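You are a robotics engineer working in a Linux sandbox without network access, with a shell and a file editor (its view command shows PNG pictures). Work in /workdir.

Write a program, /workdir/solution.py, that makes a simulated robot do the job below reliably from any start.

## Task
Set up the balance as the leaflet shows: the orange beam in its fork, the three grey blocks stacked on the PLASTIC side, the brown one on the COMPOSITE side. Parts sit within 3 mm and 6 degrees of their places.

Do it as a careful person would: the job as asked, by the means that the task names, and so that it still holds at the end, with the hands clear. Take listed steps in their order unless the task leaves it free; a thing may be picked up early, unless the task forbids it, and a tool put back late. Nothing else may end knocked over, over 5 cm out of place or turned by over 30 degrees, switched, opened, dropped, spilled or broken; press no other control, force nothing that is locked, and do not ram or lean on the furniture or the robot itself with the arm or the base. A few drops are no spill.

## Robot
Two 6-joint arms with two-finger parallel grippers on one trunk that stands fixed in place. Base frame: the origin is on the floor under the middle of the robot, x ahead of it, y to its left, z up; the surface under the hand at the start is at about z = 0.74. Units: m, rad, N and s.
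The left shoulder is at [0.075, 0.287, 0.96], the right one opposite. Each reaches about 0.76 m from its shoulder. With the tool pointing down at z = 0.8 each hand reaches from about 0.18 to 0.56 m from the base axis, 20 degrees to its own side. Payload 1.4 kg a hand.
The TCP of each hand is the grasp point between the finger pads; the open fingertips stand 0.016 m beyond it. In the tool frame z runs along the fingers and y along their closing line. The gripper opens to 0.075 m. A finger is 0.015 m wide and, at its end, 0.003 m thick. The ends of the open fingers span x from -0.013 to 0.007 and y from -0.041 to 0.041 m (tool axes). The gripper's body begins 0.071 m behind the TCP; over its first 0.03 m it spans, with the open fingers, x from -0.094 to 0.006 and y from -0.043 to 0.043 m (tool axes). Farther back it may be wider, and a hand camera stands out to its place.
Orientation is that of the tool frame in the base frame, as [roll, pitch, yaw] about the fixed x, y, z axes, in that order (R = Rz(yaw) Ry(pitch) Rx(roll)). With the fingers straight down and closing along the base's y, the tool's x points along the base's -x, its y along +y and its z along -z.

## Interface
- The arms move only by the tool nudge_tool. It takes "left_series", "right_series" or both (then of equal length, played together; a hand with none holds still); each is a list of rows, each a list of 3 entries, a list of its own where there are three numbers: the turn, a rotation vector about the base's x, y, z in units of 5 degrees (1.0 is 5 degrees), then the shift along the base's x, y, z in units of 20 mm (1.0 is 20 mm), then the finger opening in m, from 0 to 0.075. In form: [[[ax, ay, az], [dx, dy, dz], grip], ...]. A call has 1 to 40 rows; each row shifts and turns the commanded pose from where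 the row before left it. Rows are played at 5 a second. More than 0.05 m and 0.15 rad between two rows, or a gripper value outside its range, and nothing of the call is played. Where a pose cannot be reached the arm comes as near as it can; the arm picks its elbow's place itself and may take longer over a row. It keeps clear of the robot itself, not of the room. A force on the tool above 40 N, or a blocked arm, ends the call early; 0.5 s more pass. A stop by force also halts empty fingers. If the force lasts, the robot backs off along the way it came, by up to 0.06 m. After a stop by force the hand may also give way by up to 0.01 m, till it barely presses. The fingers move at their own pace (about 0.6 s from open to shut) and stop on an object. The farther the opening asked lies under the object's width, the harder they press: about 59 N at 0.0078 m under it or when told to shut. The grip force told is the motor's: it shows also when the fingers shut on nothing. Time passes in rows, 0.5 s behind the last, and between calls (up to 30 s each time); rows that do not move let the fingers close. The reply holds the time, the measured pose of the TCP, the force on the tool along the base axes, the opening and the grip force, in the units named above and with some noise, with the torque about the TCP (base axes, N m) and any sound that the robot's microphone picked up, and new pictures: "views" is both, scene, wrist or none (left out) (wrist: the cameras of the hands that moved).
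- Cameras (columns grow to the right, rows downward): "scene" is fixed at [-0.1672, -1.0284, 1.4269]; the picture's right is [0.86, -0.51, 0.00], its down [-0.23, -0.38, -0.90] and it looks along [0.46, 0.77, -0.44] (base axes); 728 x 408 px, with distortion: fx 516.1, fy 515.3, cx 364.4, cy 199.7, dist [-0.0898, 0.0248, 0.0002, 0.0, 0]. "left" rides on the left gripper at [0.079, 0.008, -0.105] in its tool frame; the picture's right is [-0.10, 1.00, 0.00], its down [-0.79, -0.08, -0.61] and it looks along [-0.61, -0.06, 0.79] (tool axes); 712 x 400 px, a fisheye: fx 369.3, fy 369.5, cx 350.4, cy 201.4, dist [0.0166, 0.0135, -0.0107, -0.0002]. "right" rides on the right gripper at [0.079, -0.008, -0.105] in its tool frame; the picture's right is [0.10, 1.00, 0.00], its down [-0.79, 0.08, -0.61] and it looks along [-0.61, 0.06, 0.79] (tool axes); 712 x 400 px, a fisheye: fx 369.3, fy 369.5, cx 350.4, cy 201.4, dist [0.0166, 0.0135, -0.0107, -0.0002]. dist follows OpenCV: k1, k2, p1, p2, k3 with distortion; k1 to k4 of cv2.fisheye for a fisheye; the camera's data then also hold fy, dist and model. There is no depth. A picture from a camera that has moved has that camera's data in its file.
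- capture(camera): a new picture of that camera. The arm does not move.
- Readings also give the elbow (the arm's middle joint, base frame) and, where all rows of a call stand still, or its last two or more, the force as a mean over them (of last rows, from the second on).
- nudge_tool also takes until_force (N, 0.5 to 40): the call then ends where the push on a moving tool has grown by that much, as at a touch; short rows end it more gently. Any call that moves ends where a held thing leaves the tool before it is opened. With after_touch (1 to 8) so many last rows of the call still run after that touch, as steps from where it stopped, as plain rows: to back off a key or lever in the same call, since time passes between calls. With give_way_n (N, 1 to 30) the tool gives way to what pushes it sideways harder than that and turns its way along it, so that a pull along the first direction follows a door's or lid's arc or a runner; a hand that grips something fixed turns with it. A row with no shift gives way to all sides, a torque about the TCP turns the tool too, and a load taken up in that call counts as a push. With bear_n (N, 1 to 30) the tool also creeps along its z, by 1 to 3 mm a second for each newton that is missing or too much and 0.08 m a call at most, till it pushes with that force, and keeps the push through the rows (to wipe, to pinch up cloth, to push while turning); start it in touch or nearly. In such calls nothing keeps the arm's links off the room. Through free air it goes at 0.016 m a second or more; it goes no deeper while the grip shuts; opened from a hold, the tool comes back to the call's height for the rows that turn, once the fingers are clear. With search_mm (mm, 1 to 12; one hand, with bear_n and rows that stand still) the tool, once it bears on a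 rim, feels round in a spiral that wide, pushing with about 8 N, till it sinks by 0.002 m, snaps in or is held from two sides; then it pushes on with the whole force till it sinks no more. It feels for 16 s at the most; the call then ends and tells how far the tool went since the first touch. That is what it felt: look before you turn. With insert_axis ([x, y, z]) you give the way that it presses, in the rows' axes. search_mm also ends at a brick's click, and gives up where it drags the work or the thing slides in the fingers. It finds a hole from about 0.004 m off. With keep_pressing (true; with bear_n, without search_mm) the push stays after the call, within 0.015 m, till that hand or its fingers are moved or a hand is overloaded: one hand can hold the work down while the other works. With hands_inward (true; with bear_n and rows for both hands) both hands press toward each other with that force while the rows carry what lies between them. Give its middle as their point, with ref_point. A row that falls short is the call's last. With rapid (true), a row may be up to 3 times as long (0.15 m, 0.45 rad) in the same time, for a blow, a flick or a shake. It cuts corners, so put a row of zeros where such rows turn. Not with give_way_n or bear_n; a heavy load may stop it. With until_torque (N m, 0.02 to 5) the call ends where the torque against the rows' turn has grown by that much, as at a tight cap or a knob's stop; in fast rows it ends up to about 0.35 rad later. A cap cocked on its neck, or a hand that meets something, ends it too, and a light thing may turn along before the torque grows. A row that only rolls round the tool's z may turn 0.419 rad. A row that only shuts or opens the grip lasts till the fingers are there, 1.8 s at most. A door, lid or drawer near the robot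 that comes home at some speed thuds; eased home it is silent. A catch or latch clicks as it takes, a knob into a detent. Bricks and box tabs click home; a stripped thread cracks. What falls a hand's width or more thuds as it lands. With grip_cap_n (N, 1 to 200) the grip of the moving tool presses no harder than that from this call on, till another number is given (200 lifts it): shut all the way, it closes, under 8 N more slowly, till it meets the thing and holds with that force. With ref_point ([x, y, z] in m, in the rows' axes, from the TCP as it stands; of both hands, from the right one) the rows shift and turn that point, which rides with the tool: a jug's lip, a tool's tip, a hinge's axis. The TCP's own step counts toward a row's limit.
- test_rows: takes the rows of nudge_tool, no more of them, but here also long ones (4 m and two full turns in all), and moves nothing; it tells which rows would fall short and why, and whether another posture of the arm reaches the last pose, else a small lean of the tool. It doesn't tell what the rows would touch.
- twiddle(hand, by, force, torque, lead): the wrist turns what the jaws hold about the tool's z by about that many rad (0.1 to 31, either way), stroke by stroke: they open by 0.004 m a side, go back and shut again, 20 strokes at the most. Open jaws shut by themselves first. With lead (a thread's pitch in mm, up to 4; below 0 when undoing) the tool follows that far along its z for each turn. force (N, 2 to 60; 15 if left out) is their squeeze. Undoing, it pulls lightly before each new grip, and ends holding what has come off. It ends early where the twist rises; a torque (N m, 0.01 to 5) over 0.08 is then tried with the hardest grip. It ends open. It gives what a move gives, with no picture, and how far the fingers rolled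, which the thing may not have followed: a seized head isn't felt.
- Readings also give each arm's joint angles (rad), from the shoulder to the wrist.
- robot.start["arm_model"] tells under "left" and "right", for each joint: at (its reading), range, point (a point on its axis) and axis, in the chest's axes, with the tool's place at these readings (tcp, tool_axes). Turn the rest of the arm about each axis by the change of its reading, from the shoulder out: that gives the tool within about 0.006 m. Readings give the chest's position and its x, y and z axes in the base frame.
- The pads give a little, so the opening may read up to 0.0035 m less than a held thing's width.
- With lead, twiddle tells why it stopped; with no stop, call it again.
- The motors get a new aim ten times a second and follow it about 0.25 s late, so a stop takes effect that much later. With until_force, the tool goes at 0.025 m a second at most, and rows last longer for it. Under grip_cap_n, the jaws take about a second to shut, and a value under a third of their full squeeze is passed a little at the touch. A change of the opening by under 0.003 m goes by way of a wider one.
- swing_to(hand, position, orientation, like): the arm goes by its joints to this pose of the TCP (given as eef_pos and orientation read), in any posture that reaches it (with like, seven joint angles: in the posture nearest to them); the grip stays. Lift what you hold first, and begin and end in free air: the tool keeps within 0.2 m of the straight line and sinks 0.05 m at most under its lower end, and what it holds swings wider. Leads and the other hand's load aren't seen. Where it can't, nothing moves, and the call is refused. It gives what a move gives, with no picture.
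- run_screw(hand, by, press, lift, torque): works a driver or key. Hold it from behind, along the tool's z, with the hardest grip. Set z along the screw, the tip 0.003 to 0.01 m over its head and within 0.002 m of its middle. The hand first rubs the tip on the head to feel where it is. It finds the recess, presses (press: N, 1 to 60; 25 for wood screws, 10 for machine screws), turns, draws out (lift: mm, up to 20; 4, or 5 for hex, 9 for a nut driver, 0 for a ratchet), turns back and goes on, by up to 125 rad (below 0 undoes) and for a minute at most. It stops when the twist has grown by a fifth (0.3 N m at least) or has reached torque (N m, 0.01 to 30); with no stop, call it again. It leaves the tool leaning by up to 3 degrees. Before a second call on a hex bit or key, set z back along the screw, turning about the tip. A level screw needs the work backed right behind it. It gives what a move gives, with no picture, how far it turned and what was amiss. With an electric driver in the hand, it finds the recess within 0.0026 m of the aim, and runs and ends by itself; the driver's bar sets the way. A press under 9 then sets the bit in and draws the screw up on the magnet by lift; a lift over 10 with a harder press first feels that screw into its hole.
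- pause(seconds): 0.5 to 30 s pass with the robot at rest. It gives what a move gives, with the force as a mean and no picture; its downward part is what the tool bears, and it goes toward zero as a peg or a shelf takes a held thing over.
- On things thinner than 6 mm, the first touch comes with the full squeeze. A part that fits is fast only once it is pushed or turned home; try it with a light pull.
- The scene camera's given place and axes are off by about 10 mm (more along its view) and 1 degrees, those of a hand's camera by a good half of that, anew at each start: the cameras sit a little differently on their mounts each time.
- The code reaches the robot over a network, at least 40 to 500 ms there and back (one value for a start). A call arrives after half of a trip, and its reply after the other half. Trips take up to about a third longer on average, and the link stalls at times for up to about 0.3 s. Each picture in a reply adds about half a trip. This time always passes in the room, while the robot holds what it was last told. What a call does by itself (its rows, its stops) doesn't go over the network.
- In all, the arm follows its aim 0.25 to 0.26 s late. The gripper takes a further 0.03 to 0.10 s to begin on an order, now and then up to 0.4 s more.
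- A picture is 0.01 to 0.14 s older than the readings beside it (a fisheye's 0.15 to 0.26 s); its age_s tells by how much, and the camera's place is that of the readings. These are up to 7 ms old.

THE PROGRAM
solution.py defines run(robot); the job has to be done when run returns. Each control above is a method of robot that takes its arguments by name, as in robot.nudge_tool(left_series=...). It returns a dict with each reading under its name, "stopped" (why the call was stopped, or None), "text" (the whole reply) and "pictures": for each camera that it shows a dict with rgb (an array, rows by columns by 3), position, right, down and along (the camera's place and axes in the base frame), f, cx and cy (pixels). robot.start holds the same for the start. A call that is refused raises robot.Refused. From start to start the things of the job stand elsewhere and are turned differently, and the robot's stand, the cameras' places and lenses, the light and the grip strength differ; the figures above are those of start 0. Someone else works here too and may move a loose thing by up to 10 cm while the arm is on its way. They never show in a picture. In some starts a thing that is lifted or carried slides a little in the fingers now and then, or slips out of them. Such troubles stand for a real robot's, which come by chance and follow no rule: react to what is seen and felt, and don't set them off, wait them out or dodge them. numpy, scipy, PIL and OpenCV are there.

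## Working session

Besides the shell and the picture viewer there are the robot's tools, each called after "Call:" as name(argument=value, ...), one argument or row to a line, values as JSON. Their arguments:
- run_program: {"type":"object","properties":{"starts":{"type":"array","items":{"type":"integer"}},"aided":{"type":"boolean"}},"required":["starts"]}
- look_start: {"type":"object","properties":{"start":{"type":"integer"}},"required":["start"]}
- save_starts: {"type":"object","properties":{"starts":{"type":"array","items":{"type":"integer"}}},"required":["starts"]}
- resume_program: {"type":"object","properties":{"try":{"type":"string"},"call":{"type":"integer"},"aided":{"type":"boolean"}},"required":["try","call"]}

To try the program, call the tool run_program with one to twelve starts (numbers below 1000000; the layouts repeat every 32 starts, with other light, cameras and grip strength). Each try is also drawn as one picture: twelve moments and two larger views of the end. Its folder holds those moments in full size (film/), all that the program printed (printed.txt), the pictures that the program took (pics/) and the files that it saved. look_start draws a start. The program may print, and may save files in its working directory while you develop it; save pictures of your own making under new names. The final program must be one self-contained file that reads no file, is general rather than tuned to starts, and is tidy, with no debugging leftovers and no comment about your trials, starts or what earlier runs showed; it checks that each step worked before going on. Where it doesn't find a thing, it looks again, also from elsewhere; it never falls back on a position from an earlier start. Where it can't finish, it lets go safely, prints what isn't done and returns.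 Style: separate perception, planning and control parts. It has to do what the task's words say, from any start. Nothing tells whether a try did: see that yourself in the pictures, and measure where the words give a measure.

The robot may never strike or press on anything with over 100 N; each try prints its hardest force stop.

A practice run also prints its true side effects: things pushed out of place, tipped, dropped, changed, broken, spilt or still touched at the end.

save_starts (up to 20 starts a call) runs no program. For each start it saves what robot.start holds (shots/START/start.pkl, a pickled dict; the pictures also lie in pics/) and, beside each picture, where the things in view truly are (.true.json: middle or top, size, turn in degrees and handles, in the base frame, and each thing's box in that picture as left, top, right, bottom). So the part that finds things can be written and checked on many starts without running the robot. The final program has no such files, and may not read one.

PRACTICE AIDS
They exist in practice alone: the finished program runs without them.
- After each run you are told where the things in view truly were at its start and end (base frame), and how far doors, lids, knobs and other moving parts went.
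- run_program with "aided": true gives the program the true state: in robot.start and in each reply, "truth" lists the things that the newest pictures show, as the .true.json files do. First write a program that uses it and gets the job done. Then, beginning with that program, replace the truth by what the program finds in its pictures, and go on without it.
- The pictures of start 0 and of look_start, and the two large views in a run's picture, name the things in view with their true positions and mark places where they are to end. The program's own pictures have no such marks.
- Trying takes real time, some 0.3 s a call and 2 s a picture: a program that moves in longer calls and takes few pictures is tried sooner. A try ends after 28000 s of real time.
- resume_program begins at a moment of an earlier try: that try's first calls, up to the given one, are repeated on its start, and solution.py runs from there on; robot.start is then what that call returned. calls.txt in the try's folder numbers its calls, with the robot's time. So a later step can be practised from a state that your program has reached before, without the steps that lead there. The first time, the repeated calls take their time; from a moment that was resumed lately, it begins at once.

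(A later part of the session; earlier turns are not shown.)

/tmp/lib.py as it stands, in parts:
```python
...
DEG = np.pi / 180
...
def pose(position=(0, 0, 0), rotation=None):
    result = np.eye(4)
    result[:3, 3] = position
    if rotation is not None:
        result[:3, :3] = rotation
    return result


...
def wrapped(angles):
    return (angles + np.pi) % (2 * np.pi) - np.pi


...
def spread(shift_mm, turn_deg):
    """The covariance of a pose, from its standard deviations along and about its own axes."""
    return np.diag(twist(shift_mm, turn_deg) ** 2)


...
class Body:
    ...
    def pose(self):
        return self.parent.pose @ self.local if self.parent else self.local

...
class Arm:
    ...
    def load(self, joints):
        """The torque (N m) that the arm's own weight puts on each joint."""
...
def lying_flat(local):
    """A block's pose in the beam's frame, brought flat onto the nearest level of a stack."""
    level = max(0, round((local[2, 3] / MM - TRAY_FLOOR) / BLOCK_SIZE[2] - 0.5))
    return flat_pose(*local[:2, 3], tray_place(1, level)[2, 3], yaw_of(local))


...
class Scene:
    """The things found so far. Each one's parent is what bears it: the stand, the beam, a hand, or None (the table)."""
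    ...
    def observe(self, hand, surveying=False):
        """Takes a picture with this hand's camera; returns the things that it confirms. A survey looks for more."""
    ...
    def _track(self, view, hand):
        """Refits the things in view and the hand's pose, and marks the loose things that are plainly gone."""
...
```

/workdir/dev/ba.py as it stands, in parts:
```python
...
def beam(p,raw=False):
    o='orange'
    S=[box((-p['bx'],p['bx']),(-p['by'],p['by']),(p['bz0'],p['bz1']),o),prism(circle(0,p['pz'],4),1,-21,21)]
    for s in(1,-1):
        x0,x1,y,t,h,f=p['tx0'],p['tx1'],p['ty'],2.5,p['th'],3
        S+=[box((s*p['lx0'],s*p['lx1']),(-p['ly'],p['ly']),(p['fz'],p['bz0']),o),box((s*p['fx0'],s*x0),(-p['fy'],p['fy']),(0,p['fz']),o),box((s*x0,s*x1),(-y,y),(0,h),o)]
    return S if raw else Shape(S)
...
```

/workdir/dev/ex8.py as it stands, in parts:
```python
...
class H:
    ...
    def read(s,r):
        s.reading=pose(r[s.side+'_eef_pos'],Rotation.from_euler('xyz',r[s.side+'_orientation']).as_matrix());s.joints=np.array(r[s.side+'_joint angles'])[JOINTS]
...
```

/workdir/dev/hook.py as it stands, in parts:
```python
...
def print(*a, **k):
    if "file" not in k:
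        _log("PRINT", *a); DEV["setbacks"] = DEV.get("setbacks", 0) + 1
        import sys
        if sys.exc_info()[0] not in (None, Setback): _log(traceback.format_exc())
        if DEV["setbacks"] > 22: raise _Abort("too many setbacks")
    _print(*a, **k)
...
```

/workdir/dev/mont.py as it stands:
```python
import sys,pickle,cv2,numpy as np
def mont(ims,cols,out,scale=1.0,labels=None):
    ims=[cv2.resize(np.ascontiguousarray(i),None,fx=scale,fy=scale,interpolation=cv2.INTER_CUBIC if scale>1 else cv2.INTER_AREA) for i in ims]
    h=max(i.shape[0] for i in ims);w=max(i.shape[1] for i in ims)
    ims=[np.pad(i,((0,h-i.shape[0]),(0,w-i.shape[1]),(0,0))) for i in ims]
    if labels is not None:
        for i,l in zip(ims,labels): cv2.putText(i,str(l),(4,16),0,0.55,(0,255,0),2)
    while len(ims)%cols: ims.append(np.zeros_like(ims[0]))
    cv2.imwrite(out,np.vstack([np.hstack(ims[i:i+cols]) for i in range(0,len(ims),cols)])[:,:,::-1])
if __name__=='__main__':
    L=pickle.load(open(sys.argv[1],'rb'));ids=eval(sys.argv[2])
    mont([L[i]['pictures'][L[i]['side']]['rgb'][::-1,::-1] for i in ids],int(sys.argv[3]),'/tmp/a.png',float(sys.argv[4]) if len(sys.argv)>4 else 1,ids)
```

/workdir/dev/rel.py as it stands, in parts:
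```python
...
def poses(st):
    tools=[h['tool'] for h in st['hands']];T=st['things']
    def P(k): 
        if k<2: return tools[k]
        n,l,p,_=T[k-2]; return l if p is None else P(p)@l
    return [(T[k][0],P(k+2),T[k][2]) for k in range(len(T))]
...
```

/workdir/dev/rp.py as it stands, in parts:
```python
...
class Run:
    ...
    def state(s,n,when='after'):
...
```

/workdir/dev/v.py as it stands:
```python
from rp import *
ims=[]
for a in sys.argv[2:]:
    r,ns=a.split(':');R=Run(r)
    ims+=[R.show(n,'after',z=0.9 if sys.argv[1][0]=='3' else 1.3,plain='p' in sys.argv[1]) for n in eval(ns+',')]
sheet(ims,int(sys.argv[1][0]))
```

```bash
cd /workdir/dev; cat rp.py; cat fin.py; cat tru.py; python - <<'E'
import pickle
d=pickle.load(open('../runs/024_start97/dev.pkl','rb'))
for o in d['obs']:
    if o['n'] in (148,151,186,191,195,198,201): print(o['n'],[(t['name'],t.get('centre'),t.get('yaw')) for t in o['truth']])
E
```

```text
"""replay helpers: R=Run('012_start2'); sc,hand,H=R.state(n,'after')"""
from dbg import *
globals().update(load())
from PIL import Image
class FakeRobot:
    Refused=ValueError
    def __init__(s,st): s.start=st
    def capture(s,camera): return dict(pictures={camera:s.pic})
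class Run:
    def __init__(s,name):
        s.dir=sorted(glob.glob(f'/workdir/runs/{name}'))[-1];d=pickle.load(open(s.dir+'/dev.pkl','rb'));s.__dict__.update(d);s.by={o['n']:o for o in s.obs}
        ns=[int(l.split()[0]) for l in open(s.dir+'/calls.txt') if 'capture' in l];fs=sorted((f for f in glob.glob(s.dir+'/pics/*.png') if '/000_' not in f),key=lambda f:int(f.split('/')[-1].split('_')[0]));s.files=dict(zip(ns,fs))
    def state(s,n,when='after'):
        o=s.by[n];S=o[when];rb=FakeRobot(s.start);job=Job(rb);H=job.hands;sc=job.scene
        rb.pic=dict(o['pic'],rgb=np.array(Image.open(s.files[n]).convert('RGB')))
        for h,d in zip(H,S['hands']):
            h.tool.local=d['tool'];h.width=d['width'];h.tool.shape=hand_shape(round(d['width']*1e3));h.camera.local=d['cam'];h.reading=d['reading'];h.aim=d['aim'];h.grip=d['grip']
            c=h.calibration;c.errors,c.covariance,c.remainder,c.begun=d['cal'][:4]
        sc.things=[Body(SHAPES[nm],loc,name=nm) for nm,loc,_,_ in S['things']];al=[h.tool for h in H]+sc.things
        for t,(_,_,p,lost) in zip(sc.things,S['things']): t.parent=None if p is None else al[p];t.lost=lost
        if S['ground']: sc.ground=Ground(S['ground'][0]);sc.ground.box=S['ground'][1].copy()
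        h=H[o['side']=='right'];s.job=job;s.view=View(rb.pic,h.camera);return sc,h
    def show(s,n,when='after',z=1.5,redo=False,plain=False,gamma=0.7):
        sc,h=s.state(n,'before' if redo else when)
        if redo: sc.observe(h)
        im=np.ascontiguousarray(overlay(s.view,[] if plain else sc.present+[h.tool],z,gamma=gamma));cv2.putText(im,str(n),(5,20),0,0.7,(255,255,0),2);return im
def sheet(ims,cols=2,out='/tmp/a.png'):
    ims=ims+[ims[0]*0]*(-len(ims)%cols);cv2.imwrite(out,np.vstack([np.hstack(ims[i:i+cols]) for i in range(0,len(ims),cols)])[...,::-1])
if __name__=='__main__':
    R=Run(sys.argv[1]);o=sys.argv[3] if len(sys.argv)>3 else ''
    ns=eval(sys.argv[2]);sheet([R.show(n,'before' if 'b' in o else 'after',z=2.5 if len(ns)==1 else 1.3 if len(ns)<7 else 0.9,redo='r' in o,plain='p' in o) for n in ns],1 if len(ns)==1 else 2 if len(ns)<7 else 3)
from rel import *
# beam (y, yaw) after each step; worst errors at the end in beam frame / stand frame by own estimate
for r in sorted(glob.glob('/workdir/runs/'+sys.argv[1])):
    if not os.path.exists(r+'/dev.pkl'): continue
    O=pickle.load(open(r+'/dev.pkl','rb'))['obs'];tr={}
    for o in O:
        P=poses(o['after']);ib=[k for k,t in enumerate(P) if t[0]=='beam' and t[2]==2]
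        if not ib: continue
        n=sum(t[2]==ib[0]+2 for t in P)
        if not any(t[2] in (0,1) for t in P) and ib[0] in o['seen'] and (n not in tr or o is O[-1] or last_held): tr[n]=mmdeg(twist_between(P[0][1]@seat(),P[ib[0]][1]))[[1,5,4]]
        last_held=any(t[2] in (0,1) for t in P)
    if not ib: continue
    B=P[ib[0]][1];S=P[0][1]@seat();bl=sorted([t for t in P if t[2]==ib[0]+2],key=lambda t:(t[0],t[1][2,3]))
    f=lambda F:' '.join('%.1f'%np.linalg.norm(inbeam(F,t[1])[1][:3]) for t in bl)
    print(r.split('/')[-1],' '.join('%.1f/%.1f'%tuple(v[:2]) for v in tr.values()),'tilt %.1f'%list(tr.values())[-1][2],'| beam',f(B),'| stand',f(S))
import pickle,glob,sys,numpy as np
for r in sorted(glob.glob('/workdir/runs/'+sys.argv[1])):
    try: O=pickle.load(open(r+'/dev.pkl','rb'))['obs']
    except Exception: continue
    S=next((t for o in O for t in (o['truth'] or []) if 'stand' in t['name']),None)
    if not S: continue
    s=np.array(S['centre']);last={}
    for o in O:
        for t in o['truth'] or []:
            c=np.array(t.get('centre',(0,0,0)))
            if 'beam' in t['name']: last['beam']=(c-(s[0],s[1],.807))*1e3,t['yaw'],t['tilt']
            if 'composite' in t['name']: last['br']=(c-(s[0],s[1]-.125,.78))*1e3,t['yaw'],t['tilt']
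            if 'plastic' in t['name']:
                k=int(round((c[2]-.78)/.02-(.2 if o is not O[-1] else 0)));d=(c-(s[0],s[1]+.125,.78+.02*k))*1e3
                if np.abs(d).max()<12 and 0<=k<3: last[f'g{k}']=d,t['yaw'],t['tilt']
    print(r.split('/')[-1],' '.join(f"{k}({','.join('%d'%round(x) for x in v[0])})" for k,v in sorted(last.items())),'yaw',last['beam'][1]%180,'max %.1f'%max(np.linalg.norm(v[0]) for v in last.values()))
148 [('orange beam', [0.627, 0.042, 0.808], -90.0), ('plastic block', [0.624, 0.167, 0.809], -91.0), ('plastic block', [0.557, -0.442, 0.75], -75.0), ('plastic block', [0.626, 0.168, 0.788], 90.0), ('composite block', [0.626, -0.081, 0.772], -90.0), ('balance stand', [0.627, 0.04, 0.796], -90.0), ('vice jaw', [0.232, -0.73, 0.95], None), ('vice screw bar', [0.158, -0.73, 0.926], None)]
151 [('orange beam', [0.627, 0.042, 0.808], -90.0), ('plastic block', [0.624, 0.167, 0.808], -91.0), ('plastic block', [0.557, -0.442, 0.75], -75.0), ('plastic block', [0.626, 0.168, 0.788], 90.0), ('composite block', [0.626, -0.081, 0.772], -90.0), ('balance stand', [0.627, 0.04, 0.796], -90.0), ('vice jaw', [0.232, -0.73, 0.95], None), ('vice screw bar', [0.158, -0.73, 0.926], None)]
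186 [('orange beam', [0.627, 0.042, 0.808], -90.0), ('plastic block', [0.624, 0.167, 0.808], -91.0), ('plastic block', [0.628, 0.164, 0.856], -91.0), ('plastic block', [0.626, 0.168, 0.788], 90.0), ('composite block', [0.626, -0.081, 0.772], -90.0), ('balance stand', [0.627, 0.04, 0.796], -90.0), ('vice jaw', [0.232, -0.73, 0.95], None), ('vice screw bar', [0.158, -0.73, 0.926], None)]
191 [('orange beam', [0.627, 0.042, 0.808], -90.0), ('plastic block', [0.624, 0.167, 0.808], -91.0), ('plastic block', [0.628, 0.165, 0.829], -90.0), ('plastic block', [0.626, 0.168, 0.788], 90.0), ('composite block', [0.626, -0.081, 0.772], -90.0), ('balance stand', [0.627, 0.04, 0.796], -90.0), ('vice jaw', [0.232, -0.73, 0.95], None), ('vice screw bar', [0.158, -0.73, 0.926], None)]
195 [('orange beam', [0.627, 0.04, 0.807], -90.0), ('plastic block', [0.624, 0.165, 0.799], -91.0), ('plastic block', [0.628, 0.164, 0.82], -90.0), ('plastic block', [0.626, 0.164, 0.779], 90.0), ('composite block', [0.626, -0.085, 0.781], -90.0), ('balance stand', [0.627, 0.04, 0.796], -90.0), ('vice jaw', [0.232, -0.73, 0.95], None), ('vice screw bar', [0.158, -0.73, 0.926], None)]
198 [('orange beam', [0.627, 0.04, 0.807], -90.0), ('plastic block', [0.624, 0.165, 0.8], -91.0), ('plastic block', [0.628, 0.164, 0.82], -90.0), ('plastic block', [0.626, 0.165, 0.78], 90.0), ('composite block', [0.626, -0.085, 0.78], -90.0), ('balance stand', [0.627, 0.04, 0.796], -90.0), ('vice jaw', [0.232, -0.73, 0.95], None), ('vice screw bar', [0.158, -0.73, 0.926], None)]
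201 [('orange beam', [0.627, 0.04, 0.807], -90.0), ('plastic block', [0.624, 0.165, 0.8], -91.0), ('plastic block', [0.628, 0.164, 0.82], -90.0), ('plastic block', [0.626, 0.165, 0.78], 90.0), ('composite block', [0.626, -0.085, 0.78], -90.0), ('balance stand', [0.627, 0.04, 0.796], -90.0), ('vice jaw', [0.232, -0.73, 0.95], None), ('vice screw bar', [0.158, -0.73, 0.926], None)]
```

```bash
cd /workdir/dev; export OMP_NUM_THREADS=1; python v.py 2 024_start97:135,137,148,151; python - <<'E'
from rel import *
np.set_printoptions(precision=1,suppress=True,linewidth=200)
O=pickle.load(open('../runs/024_start97/dev.pkl','rb'))['obs']
for o in O:
    if 130<=o['n']<=151:
        P=poses(o['after']); st=[t for t in o['truth'] if 'stand' in t['name']]
        print(o['n'],'stand est',P[0][1][:3,3]*1e3,'grey est',P[4][1][:3,3]*1e3, np.degrees(Rotation.from_matrix(P[4][1][:3,:3]).as_euler('xyz')),[(t['centre'],t['yaw'],t['tilt']) for t in o['truth'] if 'plastic' in t['name']][:1])
E
cat ../src/c_camera.py
```

```text
130 stand est [658.9 -13.5 740. ] grey est [ 524.5 -219.1  750. ] [ 0.  -0.  67.2] [([0.493, -0.167, 0.75], 158.0, 0)]
132 stand est [658.9 -13.5 740. ] grey est [ 524.6 -219.4  750. ] [ 0.  -0.  67.2] [([0.493, -0.167, 0.75], 158.0, 0)]
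135 stand est [658.9 -13.5 740. ] grey est [ 540.6 -231.1  781. ] [  0.8  -5.7 -87.5] [([0.506, -0.18, 0.776], 178.0, 1)]
137 stand est [658.9 -13.5 740. ] grey est [565.4 109.5 843.2] [ 1.8  5.8 -5.3] [([0.529, 0.161, 0.844], -96.0, 6)]
139 stand est [658.9 -13.5 740. ] grey est [658.  112.3 834.5] [ 4.1  0.  -0.7] [([0.621, 0.165, 0.835], -91.0, 4)]
142 stand est [658.9 -13.5 740. ] grey est [659.6 113.3 814.8] [ 3.7  0.5 -0.2] [([0.623, 0.166, 0.815], -91.0, 3)]
146 stand est [658.9 -13.5 740. ] grey est [660.6 114.6 810.1] [ 4.  -0.  -0.5] [([0.624, 0.168, 0.81], -91.0, 4)]
148 stand est [658.9 -13.5 740. ] grey est [660.6 113.9 808.5] [ 4.   0.2 -0.5] [([0.624, 0.167, 0.809], -91.0, 4)]
151 stand est [658.9 -13.5 740. ] grey est [658.8 113.5 808.4] [ 3.8  0.4 -1.8] [([0.624, 0.167, 0.808], -91.0, 4)]


# ======================================================================================================================
# Perception: fitting the known shapes to the edges in a hand camera's picture
# ======================================================================================================================

NEUTRAL = 160  # the level to which the table's colour is brought in all three channels


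class View:
    """A fisheye picture with its lens model, taken by a camera that is a Body fixed to a hand."""

    def __init__(self, picture, camera):
        self.camera = camera
        self.focal = np.array([picture["f"], picture["fy"]])
        self.centre = np.array([picture["cx"], picture["cy"]])
        self.lens = np.array(picture["dist"])
        self.rgb = cv2.GaussianBlur(picture["rgb"].astype(np.float32), (0, 0), 0.7)
        self.size = np.array(self.rgb.shape[1::-1])
        sample = self.rgb[::4, ::4].reshape(-1, 3) + 1
        bright = sample[sample[:, 1] >= 0.6 * np.percentile(sample[:, 1], 90)]
        blueness = bright[:, 2] / bright[:, 0]
        self.rgb *= NEUTRAL / np.median(bright[blueness >= np.percentile(blueness, 60)], 0)
        spots = np.random.default_rng(0).uniform(0, self.size, (500, 2))
        grain = self.rises(spots, np.tile((1.0, 0.0), (500, 1)), np.full(500, "plain"), 2)[1]
        self.faintest = max(0.7, 3.5 * np.percentile(grain, 35))

    def project(self, points):
        """The pixels of points in the camera's frame."""
        radius = np.hypot(points[..., 0], points[..., 1]) + 1e-12
        angle = np.arctan2(radius, points[..., 2])
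        square = np.minimum(angle ** 2, 2.0)
        bent = angle * (1 + square * np.polyval(self.lens[::-1], square))
        return points[..., :2] * (bent / radius)[..., None] * self.focal + self.centre

    def frame_of(self, body):
        return inverse(self.camera.pose) @ body.pose

    def contains(self, pixels, border=4):
        return ((pixels > border) & (pixels < self.size - 1 - border)).all(-1)

    def colours(self, pixels):
        pixels = pixels.astype(np.float32)
        return cv2.remap(self.rgb, pixels[..., 0], pixels[..., 1], cv2.INTER_LINEAR, borderMode=cv2.BORDER_REPLICATE)

    def rises(self, pixels, normals, looks, reach):
        """Offsets (px) along each outward normal, how much the picture there is like such an edge, and its contrast."""
        offsets = np.arange(-reach - 1, reach + 1.01, 0.5)
        line = pixels[:, None] + offsets[None, :, None] * normals[:, None]
        profile = np.mean([self.colours(line + k * normals[:, None, ::-1] * (-1, 1)) for k in (-3, -1.5, 0, 1.5, 3)], 0)
        red, green, blue = np.moveaxis(profile, 2, 0)
        channels = np.array([profile.mean(2), red - blue, (red - green) / (red + green + 20)])
        shade, warmth, orange = (channels[..., 3:] - channels[..., :-3]) / 1.5
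        rise = np.hypot(shade, 1.5 * warmth)
        by_look = {"orange": rise * (orange < -0.008), "dark": shade, "white": -shade, "page": warmth - shade}
        rise = np.select([looks[:, None] == look for look in by_look], list(by_look.values()), rise)
        return (offsets[3:] + offsets[:-3]) / 2, rise, shade / (channels[0, :, 3:] + channels[0, :, :-3] + 1)

    def edges(self, pixels, normals, looks, reach):
        """The offsets (px) of the strongest edges along each normal, and how much each counts."""
        offsets, rise, contrast = self.rises(pixels, normals, looks, reach)
        middle = rise[:, 1:-1]
        peaks = middle * ((middle > rise[:, :-2]) & (middle >= rise[:, 2:]) & (middle > self.faintest))
        best = np.argsort(-peaks, 1)[:, :2 + reach // 5]
        before, top, after = (np.take_along_axis(rise, best + k, 1) for k in range(3))
        bend = np.minimum(before - 2 * top + after, -1e-6)
        found = offsets[best + 1] + 0.25 * np.clip((before - after) / bend, -1, 1)
        found += np.take_along_axis(contrast, best + 1, 1)  # a blurred edge shows shifted toward its dark side
        return found, np.sqrt(np.clip(np.take_along_axis(peaks, best, 1) / 8, 0, 1))

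    def unhidden(self, body, points, bodies):
        """Which of these points on the body lie in the picture with nothing before them."""
        shown = self.contains(self.project(apply(self.frame_of(body), points)))
        for other in bodies:
            if other is not body and shown.any():
                margin = 1.0 * MM if self.camera.parent in other.lineage else -0.2 * MM
                shown[shown] = ~other.shape.hides(inverse(self.frame_of(other))[:3, 3],
                                                  apply(inverse(other.pose) @ body.pose, points[shown]), margin)
        return shown


def visible_edges(view, body, bodies):
    """The body's edge points that the picture should show: their numbers, places, pixels, outward directions, and how
    vague (m) each is; a rounded edge between two faces may show anywhere on its rounding."""
    shape, at = body.shape, view.frame_of(body)
    eye = inverse(at)[:3, 3]
    sight = unit(eye - shape.points)
    facing = np.array([(sight * shape.face_a).sum(1), (sight * shape.face_b).sum(1)])
    outline = facing.min(0) < 0
    crease = (facing.min(0) > 0.12) & (shape.look == "plain")
    index = np.flatnonzero((shape.look != "") & (facing.max(0) > 0) & (outline | crease)
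                           & (np.abs((sight * shape.along).sum(1)) < 0.97))
    index = index[view.unhidden(body, shape.points[index], bodies)]
    index = index[~shape.hides(eye, shape.points[index], -0.1 * MM)]
    points = shape.points[index]
    outward = unit(np.cross(shape.along[index], sight[index]))
    diagonal = (shape.face_a + shape.face_b)[index]
    outward *= np.sign((outward * diagonal).sum(1))[:, None]
    against_itself = shape.hides(eye, eye + 3 * (points + 1.0 * MM * outward - eye), 0, look="orange")
    points = points + shape.rounding[index, None] * (np.where(outline[index, None], outward, unit(diagonal)) - diagonal)
    index, points, outward = index[~against_itself], points[~against_itself], outward[~against_itself]
    vagueness = 0.15 * MM + 0.4 * shape.rounding[index] * crease[index]
    pixels = view.project(apply(at, points))
    tangent = unit(view.project(apply(at, points + 0.1 * MM * shape.along[index])) - pixels)
    normal = tangent[:, ::-1] * (-1, 1)
    normal *= np.sign((normal * (view.project(apply(at, points + 0.1 * MM * outward)) - pixels)).sum(1))[:, None]
    return index, points, pixels, normal, vagueness


class Fit:
    """Moves the bodies that have a prior (a local pose and its covariance) till the targets' edges match the picture's.

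    With `guesses`, it first tries that many random draws from the priors and goes on from the best.
    seen: how many edge points of each target are in view; match: the share of them that lie on an edge of the picture.
    """

    SEARCH, REFINE = (24, (6, 6, 4, 4, 2.5, 2.5, 1.5, 1.5, 1, 1)), (4, (1.5, 1, 0.7, 0.7))  # reach and tolerances (px)

    def __init__(self, view, targets, bodies, priors, guesses=0):
        self.view, self.targets, self.bodies, self.priors = view, targets, bodies, priors
        self.slots = {body: slice(6 * k, 6 * k + 6) for k, body in enumerate(priors)}
        self.stiffness = block_diag(*[np.linalg.inv(covariance) for _, covariance in priors.values()])
        if guesses:
            self._round(*self.SEARCH, guesses)
        for _ in range(2):
            self._round(*self.REFINE, 0)
        self.poses = {body: body.local for body in priors}

    def _linearised(self, body, reach):
        """For each edge point: its shift (px) by each free pose, how vague it is (px), and the edges found near it."""
        view = self.view
        index, points, pixels, normals, vagueness = visible_edges(view, body, self.bodies)
        placed = apply(view.frame_of(body), points)
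        pull = np.stack([((view.project(placed + 1e-5 * axis) - pixels) * normals).sum(1) / 1e-5
                         for axis in np.eye(3)], 1)
        slopes = np.zeros((len(points), len(self.stiffness)))
        for node, slot in self.slots.items():
            frame = view.frame_of(node)
            own = pull @ frame[:3, :3]
            sign = (node in body.lineage) - (node in view.camera.lineage)
            slopes[:, slot] = sign * np.c_[own, np.cross(apply(inverse(frame), placed), own)]
        no_edges = np.zeros((2, 0, 2 + reach // 5))
        edges = view.edges(pixels, normals, body.shape.look[index], reach) if len(points) else no_edges
        return slopes, vagueness * np.linalg.norm(pull, axis=1), *edges

    def _round(self, reach, tolerances, guesses):
        parts = [self._linearised(body, reach) for body in self.targets]
        slopes, vagueness, found, weights = (np.concatenate(column) for column in zip(*parts))
        squares = np.einsum("ni,nj->nij", slopes, slopes).reshape(len(slopes), self.stiffness.size)
        strayed = np.concatenate([twist_between(mean, body.local) for body, (mean, _) in self.priors.items()])
        draws = np.random.default_rng(0).multivariate_normal(-strayed, np.linalg.inv(self.stiffness), guesses)
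        steps = np.vstack([0 * strayed, draws])
        finest = np.where(np.arange(len(steps)) % 2, 9, 2)[:, None]
        for tolerance in tolerances:
            scale = np.hypot(np.minimum(tolerance, finest), vagueness)
            miss = np.float32(found - (steps @ slopes.T)[..., None])
            near = np.float32(weights) * np.exp(np.float32(-0.5 / scale ** 2)[..., None] * miss ** 2)
            trust = 1 / (near.sum(2) + 0.3) / scale ** 2
            hessian = self.stiffness + ((trust * near.sum(2)) @ squares).reshape(-1, *self.stiffness.shape)
            gradient = (trust * (near * miss).sum(2)) @ slopes - (steps + strayed) @ self.stiffness
            steps = steps + np.linalg.solve(hessian, gradient[..., None])[..., 0]
        strains = np.einsum("ki,ij,kj->k", steps + strayed, self.stiffness, steps + strayed)
        merits = np.sqrt(near.max(2)).sum(1) - strains
        best = merits.argmax()
        for body, slot in self.slots.items():
            body.local = stepped(body.local, steps[best, slot])
        self.covariance = {body: np.linalg.inv(hessian[best])[slot, slot] for body, slot in self.slots.items()}
        hits = ((weights > 0) & (np.abs(miss[best]) < 0.8 + 2 * vagueness[:, None])).any(1)
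        self.seen = {body: len(part[0]) for body, part in zip(self.targets, parts)}
        self.match = {body: part.sum() / max(len(part), 1)
                      for body, part in zip(self.targets, np.split(hits, np.cumsum(list(self.seen.values()))))}
        self.merit = hits.sum() - 0.4 * len(hits)


def set_poses(poses):
    for body, local in poses.items():
        body.local = local
```

View /tmp/a.png

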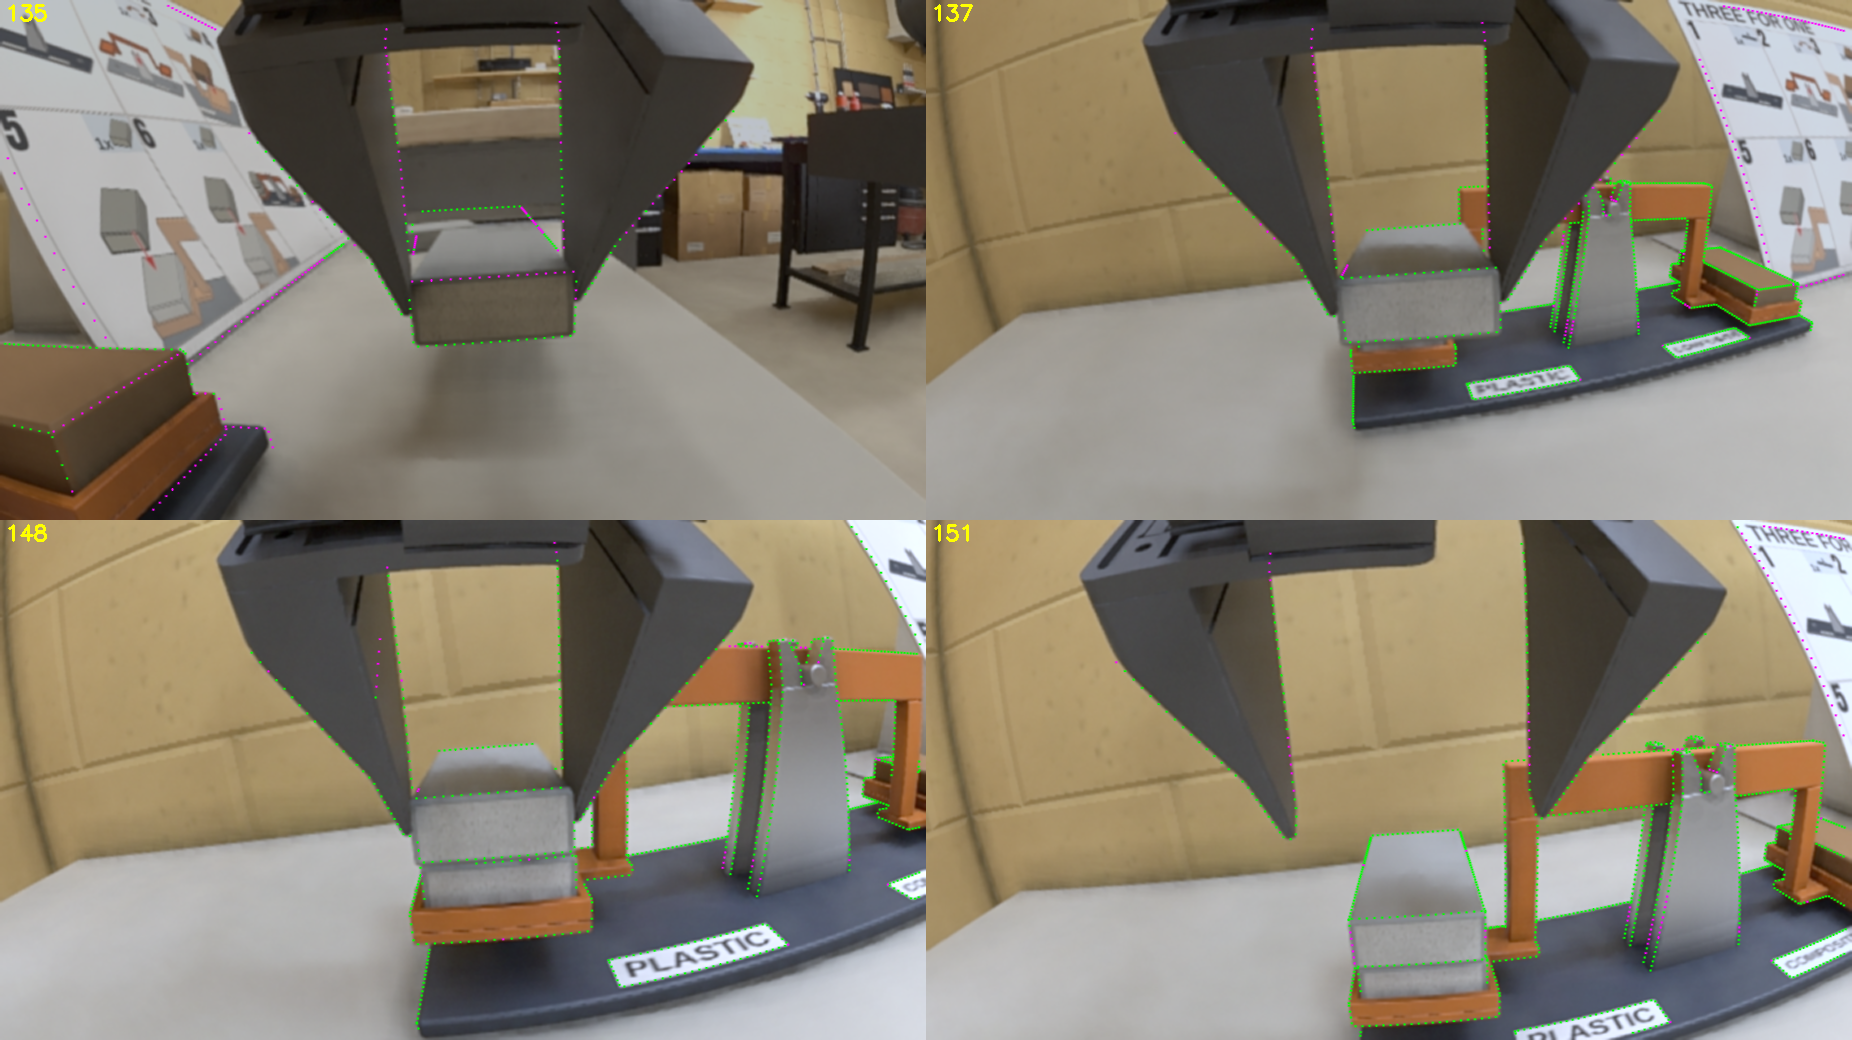

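```bash
cd /workdir/dev; export OMP_NUM_THREADS=1; cat dbg.py; cat > rel_test.py <<'E'
from rp import *
import re
G=Scene._track.__globals__
orig=G['prior_of']
rows=[]
for r in sorted(glob.glob('/workdir/runs/'+sys.argv[1])):
    name=r.split('/')[-1]
    if not os.path.exists(r+'/dev.pkl'): continue
    R=Run(name); L=open(r+'/log.txt').read().split('\n')
    for l in L:
        if 'release' in l and l.split()[-1]=='beam':
            n0=int(l.split()[0]); o=next((o for o in R.obs if o['n']>n0),None); op=[o for o in R.obs if o['n']<=n0][-1]
            if o is None: continue
            k=[i for i,t in enumerate(op['after']['things']) if t[2] in (0,1)]
            if not k: continue
            k=k[0]
            tb=[t for t in o['truth'] if 'beam' in t['name']]
            res=[]
            for play in (0.7,1.5,2.5,4):
                sc,h=R.state(o['n'],'before'); th=sc.things[k]; beam=th.parent
                def pr(thing,doubted=False):
                    if thing is th and not doubted and thing.parent is beam: return lying_flat(thing.local), spread((play, play, 0.2), (0.2, 0.2, min(play,1.5)))
                    return orig(thing,doubted)
                G['prior_of']=pr
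                start=th.local[1,3]*1e3
                seen=sc.observe(h)
                if th not in seen: break
                res.append(th.local[1,3]*1e3)
            if len(res)<4 or not tb: continue
            level=round((th.local[2,3]*1e3+58)/20); b=np.array(tb[0]['centre'])
            exp=b+(0,0.125*(1 if th.name=='grey' else -1),-0.027+0.02*level)
            c=min((np.array(t['centre']) for t in o['truth'] if 'block' in t['name']),key=lambda c:np.linalg.norm(c-exp))
            # beam-frame y is robot +x
            tr=(c[0]-b[0])*1e3-np.radians(wrapped(2*np.radians(tb[0]['yaw']-90))/2/DEG)*0
            sgn=np.sign(beam.pose[0,1])
            rows.append([level,tr,start*sgn,*(np.array(res)*sgn)])
            print(name,o['n'],th.name,np.round(rows[-1],1).tolist(),flush=True)
np.save(sys.argv[2],rows)
E
(python rel_test.py '02[34]*' /tmp/r1.npy > /tmp/r1.txt 2>&1 &) ; python rel_test.py '02[12]*' /tmp/r2.npy > /tmp/r2.txt 2>&1; sleep 20; tail -3 /tmp/r1.txt /tmp/r2.txt 2>&1 || tail -n3 /tmp/r1.txt
```

```text
import sys,pickle,glob,os,time
sys.path.insert(0,'/workdir/dev')
from mont import mont
import numpy as np,cv2
np.set_printoptions(precision=2,suppress=True,linewidth=200)
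G={}
def load(upto='z'):
    names=[n for n in sorted(os.listdir('/workdir/src')) if n[0]<=upto]
    src=''.join(open(f'/workdir/src/{n}').read() for n in names);open('/tmp/lib.py','w').write(src)
    exec(compile(src,'/tmp/lib.py','exec'),G);return G
def overlay(view,bodies,z=2,crop=None,gamma=0.8,reach=2):
    im=cv2.resize(np.clip(255*(view.rgb.clip(0)/255.)**gamma,0,255).astype(np.uint8),None,fx=z,fy=z,interpolation=cv2.INTER_CUBIC);U=[]
    for b in bodies:
        idx,_,u,n,_=G['visible_edges'](view,b,bodies);lk=b.shape.look[idx]
        if not len(idx): continue
        f,w=view.edges(u,n,lk,reach);ok=((w>0)&(np.abs(f)<1)).any(1)
        u=(u+.5)*z-.5
        if crop is b or (isinstance(crop,list) and b in crop): U.append(u)
        for p,ok in zip(u,ok): cv2.circle(im,(int(p[0]*16),int(p[1]*16)),int(6+3*z),(0,255,0) if ok else (255,0,255),-1,cv2.LINE_AA,4)
    if U:
        U=np.vstack(U);a=np.maximum(U.min(0)-20,0).astype(int);b=(U.max(0)+20).astype(int);im=im[a[1]:b[1],a[0]:b[0]]
    return im[::-1,::-1]
def campose(pic):
    from scipy.spatial.transform import Rotation
    M=np.eye(4);M[:3,:3]=Rotation.from_matrix(np.array([pic['right'],pic['down'],pic['along']]).T).as_matrix();M[:3,3]=pic['position'];return M
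def toolpose(r,side):
    from scipy.spatial.transform import Rotation
    M=np.eye(4);M[:3,:3]=Rotation.from_euler('xyz',r[side+'_orientation']).as_matrix();M[:3,3]=r[side+'_eef_pos'];return M
def mmdeg(t): return np.r_[t[:3]*1e3,np.degrees(t[3:])]
tail: option used in invalid context -- 3
    sgn=np.sign(beam.pose[0,1])
                ^^^^^^^^^
AttributeError: 'NoneType' object has no attribute 'pose'
```

```bash
cd /workdir/dev; export OMP_NUM_THREADS=1; pkill -f rel_test; sed -i "s/if 'release' in l and l.split()\[-1\]=='beam':/if 'release' in l and l.split()[-1]=='beam' and l.split()[-2] in ('grey','brown'):/" rel_test.py
python rel_test.py '02[34]*' /tmp/r1.npy > /tmp/r1.txt 2>&1 & python rel_test.py '02[12]*' /tmp/r2.npy > /tmp/r2.txt 2>&1; wait; tail -n3 /tmp/r1.txt; python - <<'E'
import numpy as np
R=np.vstack([np.load('/tmp/r1.npy'),np.load('/tmp/r2.npy')])
for lv in (0,1,2):
    r=R[R[:,0]==lv]; e=r[:,2:]-r[:,1:2]
    print(lv,len(r),'truth sd',r[:,1].std().round(2),'mean',r[:,1].mean().round(2),'err mean',e.mean(0).round(2),'sd',e.std(0).round(2),'max',np.abs(e).max(0).round(1))
print(R[(np.abs(R[:,1])>1.5)|(np.abs(R[:,4])>1.6)].round(1))
E
```

```text
024_start98 108 grey [0.0, -1.0, 0.1, -0.3, -0.4, -0.4, -0.4]
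024_start98 135 grey [1.0, 0.0, 1.0, 1.4, 1.4, 1.4, -1.0]
024_start98 208 grey [2.0, -2.0, 0.7, 0.0, -0.0, -0.1, -0.1]
0 98 truth sd 0.76 mean 0.05 err mean [-0.2  -0.31 -0.38 -0.4  -0.43] sd [0.79 0.69 0.73 0.75 0.81] max [2.2 1.8 2.3 2.4 2.8]
1 51 truth sd 1.1 mean 0.12 err mean [ 0.03 -0.37 -0.39 -0.45 -0.49] sd [1.01 0.88 0.88 0.95 0.9 ] max [3.4 2.  2.1 2.1 2.1]
2 50 truth sd 1.19 mean 0.24 err mean [-0.15 -0.29 -0.33 -0.27 -0.34] sd [1.19 1.01 0.92 0.96 0.95] max [4.3 2.6 2.  2.1 2. ]
[[ 0.   0.  -0.2 -0.9 -2.3 -2.4 -2.8]
 [ 2.  -2.  -0.3 -2.  -2.3 -2.4 -2.4]
 [ 1.   1.  -0.1  0.4  2.1  2.2  2.2]
 [ 2.   2.  -0.6 -0.6  1.1  1.2  1.2]
 [ 1.  -3.   0.4 -1.3 -1.6 -1.6 -1.7]
 [ 2.  -2.   0.7  0.  -0.  -0.1 -0.1]
 [ 0.   0.  -0.4 -1.2 -1.8 -1.9 -2. ]
 [ 2.   2.   0.4  0.4  0.4  0.2  0. ]
 [ 2.   2.   0.3  0.4  0.4  1.9  1.9]
 [ 1.  -1.  -0.3 -1.5 -1.7 -1.7 -1.7]
 [ 2.   1.   0.1  1.3  1.6  1.7  1.7]
 [ 0.   2.  -0.1  0.2  0.3  0.4  0.3]
 [ 2.   0.  -1.4 -1.7 -1.8 -1.8 -1.8]
 [ 0.   2.   0.3  0.6  0.7  0.7  0.7]
 [ 2.   2.   0.5  0.  -0.  -0.  -0. ]
 [ 1.   1.  -0.   1.5  1.9  2.   2. ]
 [ 1.   2.   0.7  0.6  2.6  2.6  2.6]
 [ 2.  -4.   0.3 -2.3 -3.  -3.1 -3.2]
 [ 1.  -3.   0.1 -1.3 -1.6 -1.7 -1.7]
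 [ 2.  -2.  -0.3 -0.9 -0.9 -0.9 -1. ]
 [ 1.   3.   1.4  2.2  2.3  2.4  2.4]
 [ 1.   2.   1.1  1.1  1.1  1.1  1.1]
 [ 2.   2.   1.   0.8  0.8  0.8  0.8]
 [ 1.   2.   0.5  1.2  1.3  2.9  2.9]
 [ 2.   2.   1.5  2.1  2.4  2.4  2.5]
 [ 2.   1.   0.9  1.7  1.9  1.9  1.9]]
```

```bash
cd /workdir/dev; export OMP_NUM_THREADS=1; cat > rel_test2.py <<'E'
from rp import *
G=Scene._track.__globals__
orig=G['prior_of']
rows=[]
for r in sorted(glob.glob('/workdir/runs/'+sys.argv[1])):
    name=r.split('/')[-1]
    if not os.path.exists(r+'/dev.pkl'): continue
    R=Run(name); o=R.obs[-1]
    ks=[i for i in o['seen'] if o['after']['things'][i][0]=='grey' and abs(o['after']['things'][i][1][2,3]+0.018)<0.003]
    if not ks: continue
    k=ks[0]; tb=[t for t in o['truth'] if 'beam' in t['name']]; ts=[t for t in o['truth'] if 'stand' in t['name']];res=[]
    for play in (0.7,1.5,2.5,4):
        sc,h=R.state(o['n'],'before'); th=sc.things[k]; beam=th.parent
        def pr(thing,doubted=False):
            if thing is th and not doubted and thing.parent is beam: return lying_flat(thing.local), spread((play, play, 0.2), (0.2, 0.2, min(play,1.5)))
            return orig(thing,doubted)
        G['prior_of']=pr
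        f=lambda:(beam.local@th.local)[1,3]*1e3
        start=f()
        seen=sc.observe(h)
        if th not in seen: break
        res.append(f())
    if len(res)<4 or not tb: continue
    b=np.array(ts[0]['centre']); exp=np.array([b[0],b[1]+0.125,0.82])
    c=min((np.array(t['centre']) for t in o['truth'] if 'block' in t['name']),key=lambda c:np.linalg.norm(c-exp))
    rows.append([(c[0]-b[0])*1e3,start,*res]); print(name,np.round(rows[-1],1).tolist(),flush=True)
np.save(sys.argv[2],rows)
E
python rel_test2.py '02[34]*' /tmp/r1.npy > /tmp/r1.txt 2>&1 & python rel_test2.py '02[012]*' /tmp/r2.npy > /tmp/r2.txt 2>&1; wait; tail -n3 /tmp/r1.txt; python - <<'E'
import numpy as np
r=np.vstack([np.load('/tmp/r1.npy'),np.load('/tmp/r2.npy')])
e=r[:,1:]-r[:,:1]
print(len(r),'truth sd',r[:,0].std().round(2),'mean',r[:,0].mean().round(2),'err mean',e.mean(0).round(2),'sd',e.std(0).round(2),'max',np.abs(e).max(0).round(1))
print(r[(np.abs(r[:,0])>1.5)|(np.abs(r[:,3])>1.6)].round(1))
E
```

```text
024_start94 [0.0, 0.6, -0.2, -0.4, -0.4, -0.4]
024_start97 [1.0, 0.5, 0.3, 0.3, 0.2, 0.3]
024_start98 [-2.0, -1.3, -2.9, -2.8, -2.9, -3.0]
59 truth sd 0.94 mean 0.46 err mean [-0.31 -0.4  -0.48 -0.48 -0.49] sd [0.84 0.66 0.79 0.81 0.82] max [2.6 1.9 2.1 2.2 2.4]
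[[ 1.   0.8  1.6  1.6  1.6  1.6]
 [-2.  -1.3 -1.9 -1.9 -1.9 -1.9]
 [ 1.   0.9  1.6  1.8  1.9  1.8]
 [ 2.   0.1  0.1  0.  -0.2 -0.2]
 [-2.  -1.3 -2.9 -2.8 -2.9 -3. ]
 [ 3.   2.1  1.8  1.8  1.9  1.8]
 [ 2.   1.   1.6  1.6  1.6  1.6]
 [ 3.   0.4  1.9  1.9  1.9  1.9]
 [ 2.   2.   1.6  1.6  1.6  1.5]
 [ 0.  -1.2 -1.6 -2.  -2.  -2. ]
 [ 2.   0.7  2.2  2.2  2.2  2.2]
 [ 0.   0.2 -1.7 -2.1 -2.1 -2.2]]
```

```bash
cd /workdir/dev; python tru.py '02[0-4]*' | python -c "
import sys,re,numpy as np
A=[]
for l in sys.stdin:
    g=re.findall(r'g\d\((.*?)\)',l)
    if len(g)==3: A.append([eval(x) for x in g])
A=np.array(A,float);print(len(A));print('mean',A.mean(0).round(2),'sd',A.std(0).round(2),sep='\n')
D=np.diff(A,axis=1);print('rel sd',D.std(0).round(2));print(np.sort(np.linalg.norm(D,axis=2).max(1))[-12:].round(1));print(np.sort(np.linalg.norm(A,axis=2).max(1))[-12:].round(1))
print(np.corrcoef(A[:,:,0].T).round(2),np.corrcoef(A[:,:,1].T).round(2))
"
```

```text
60
mean
[[ 0.08  0.1   0.13]
 [ 0.07 -0.28  0.13]
 [ 0.43 -0.02 -0.1 ]]
sd
[[0.78 0.81 1.18]
 [0.89 0.69 1.18]
 [0.96 0.72 0.87]]
rel sd [[1.06 0.97 0.  ]
 [1.   0.95 1.67]]
[ 2.2  2.2  2.2  2.2  2.8  2.8  2.8  3.   3.   3.2  4.1 13. ]
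[2.2 2.2 2.2 2.2 2.4 2.4 2.4 2.4 3.  3.2 3.2 8.9]
[[1.   0.21 0.49]
 [0.21 1.   0.42]
 [0.49 0.42 1.  ]] [[1.   0.17 0.26]
 [0.17 1.   0.09]
 [0.26 0.09 1.  ]]
```

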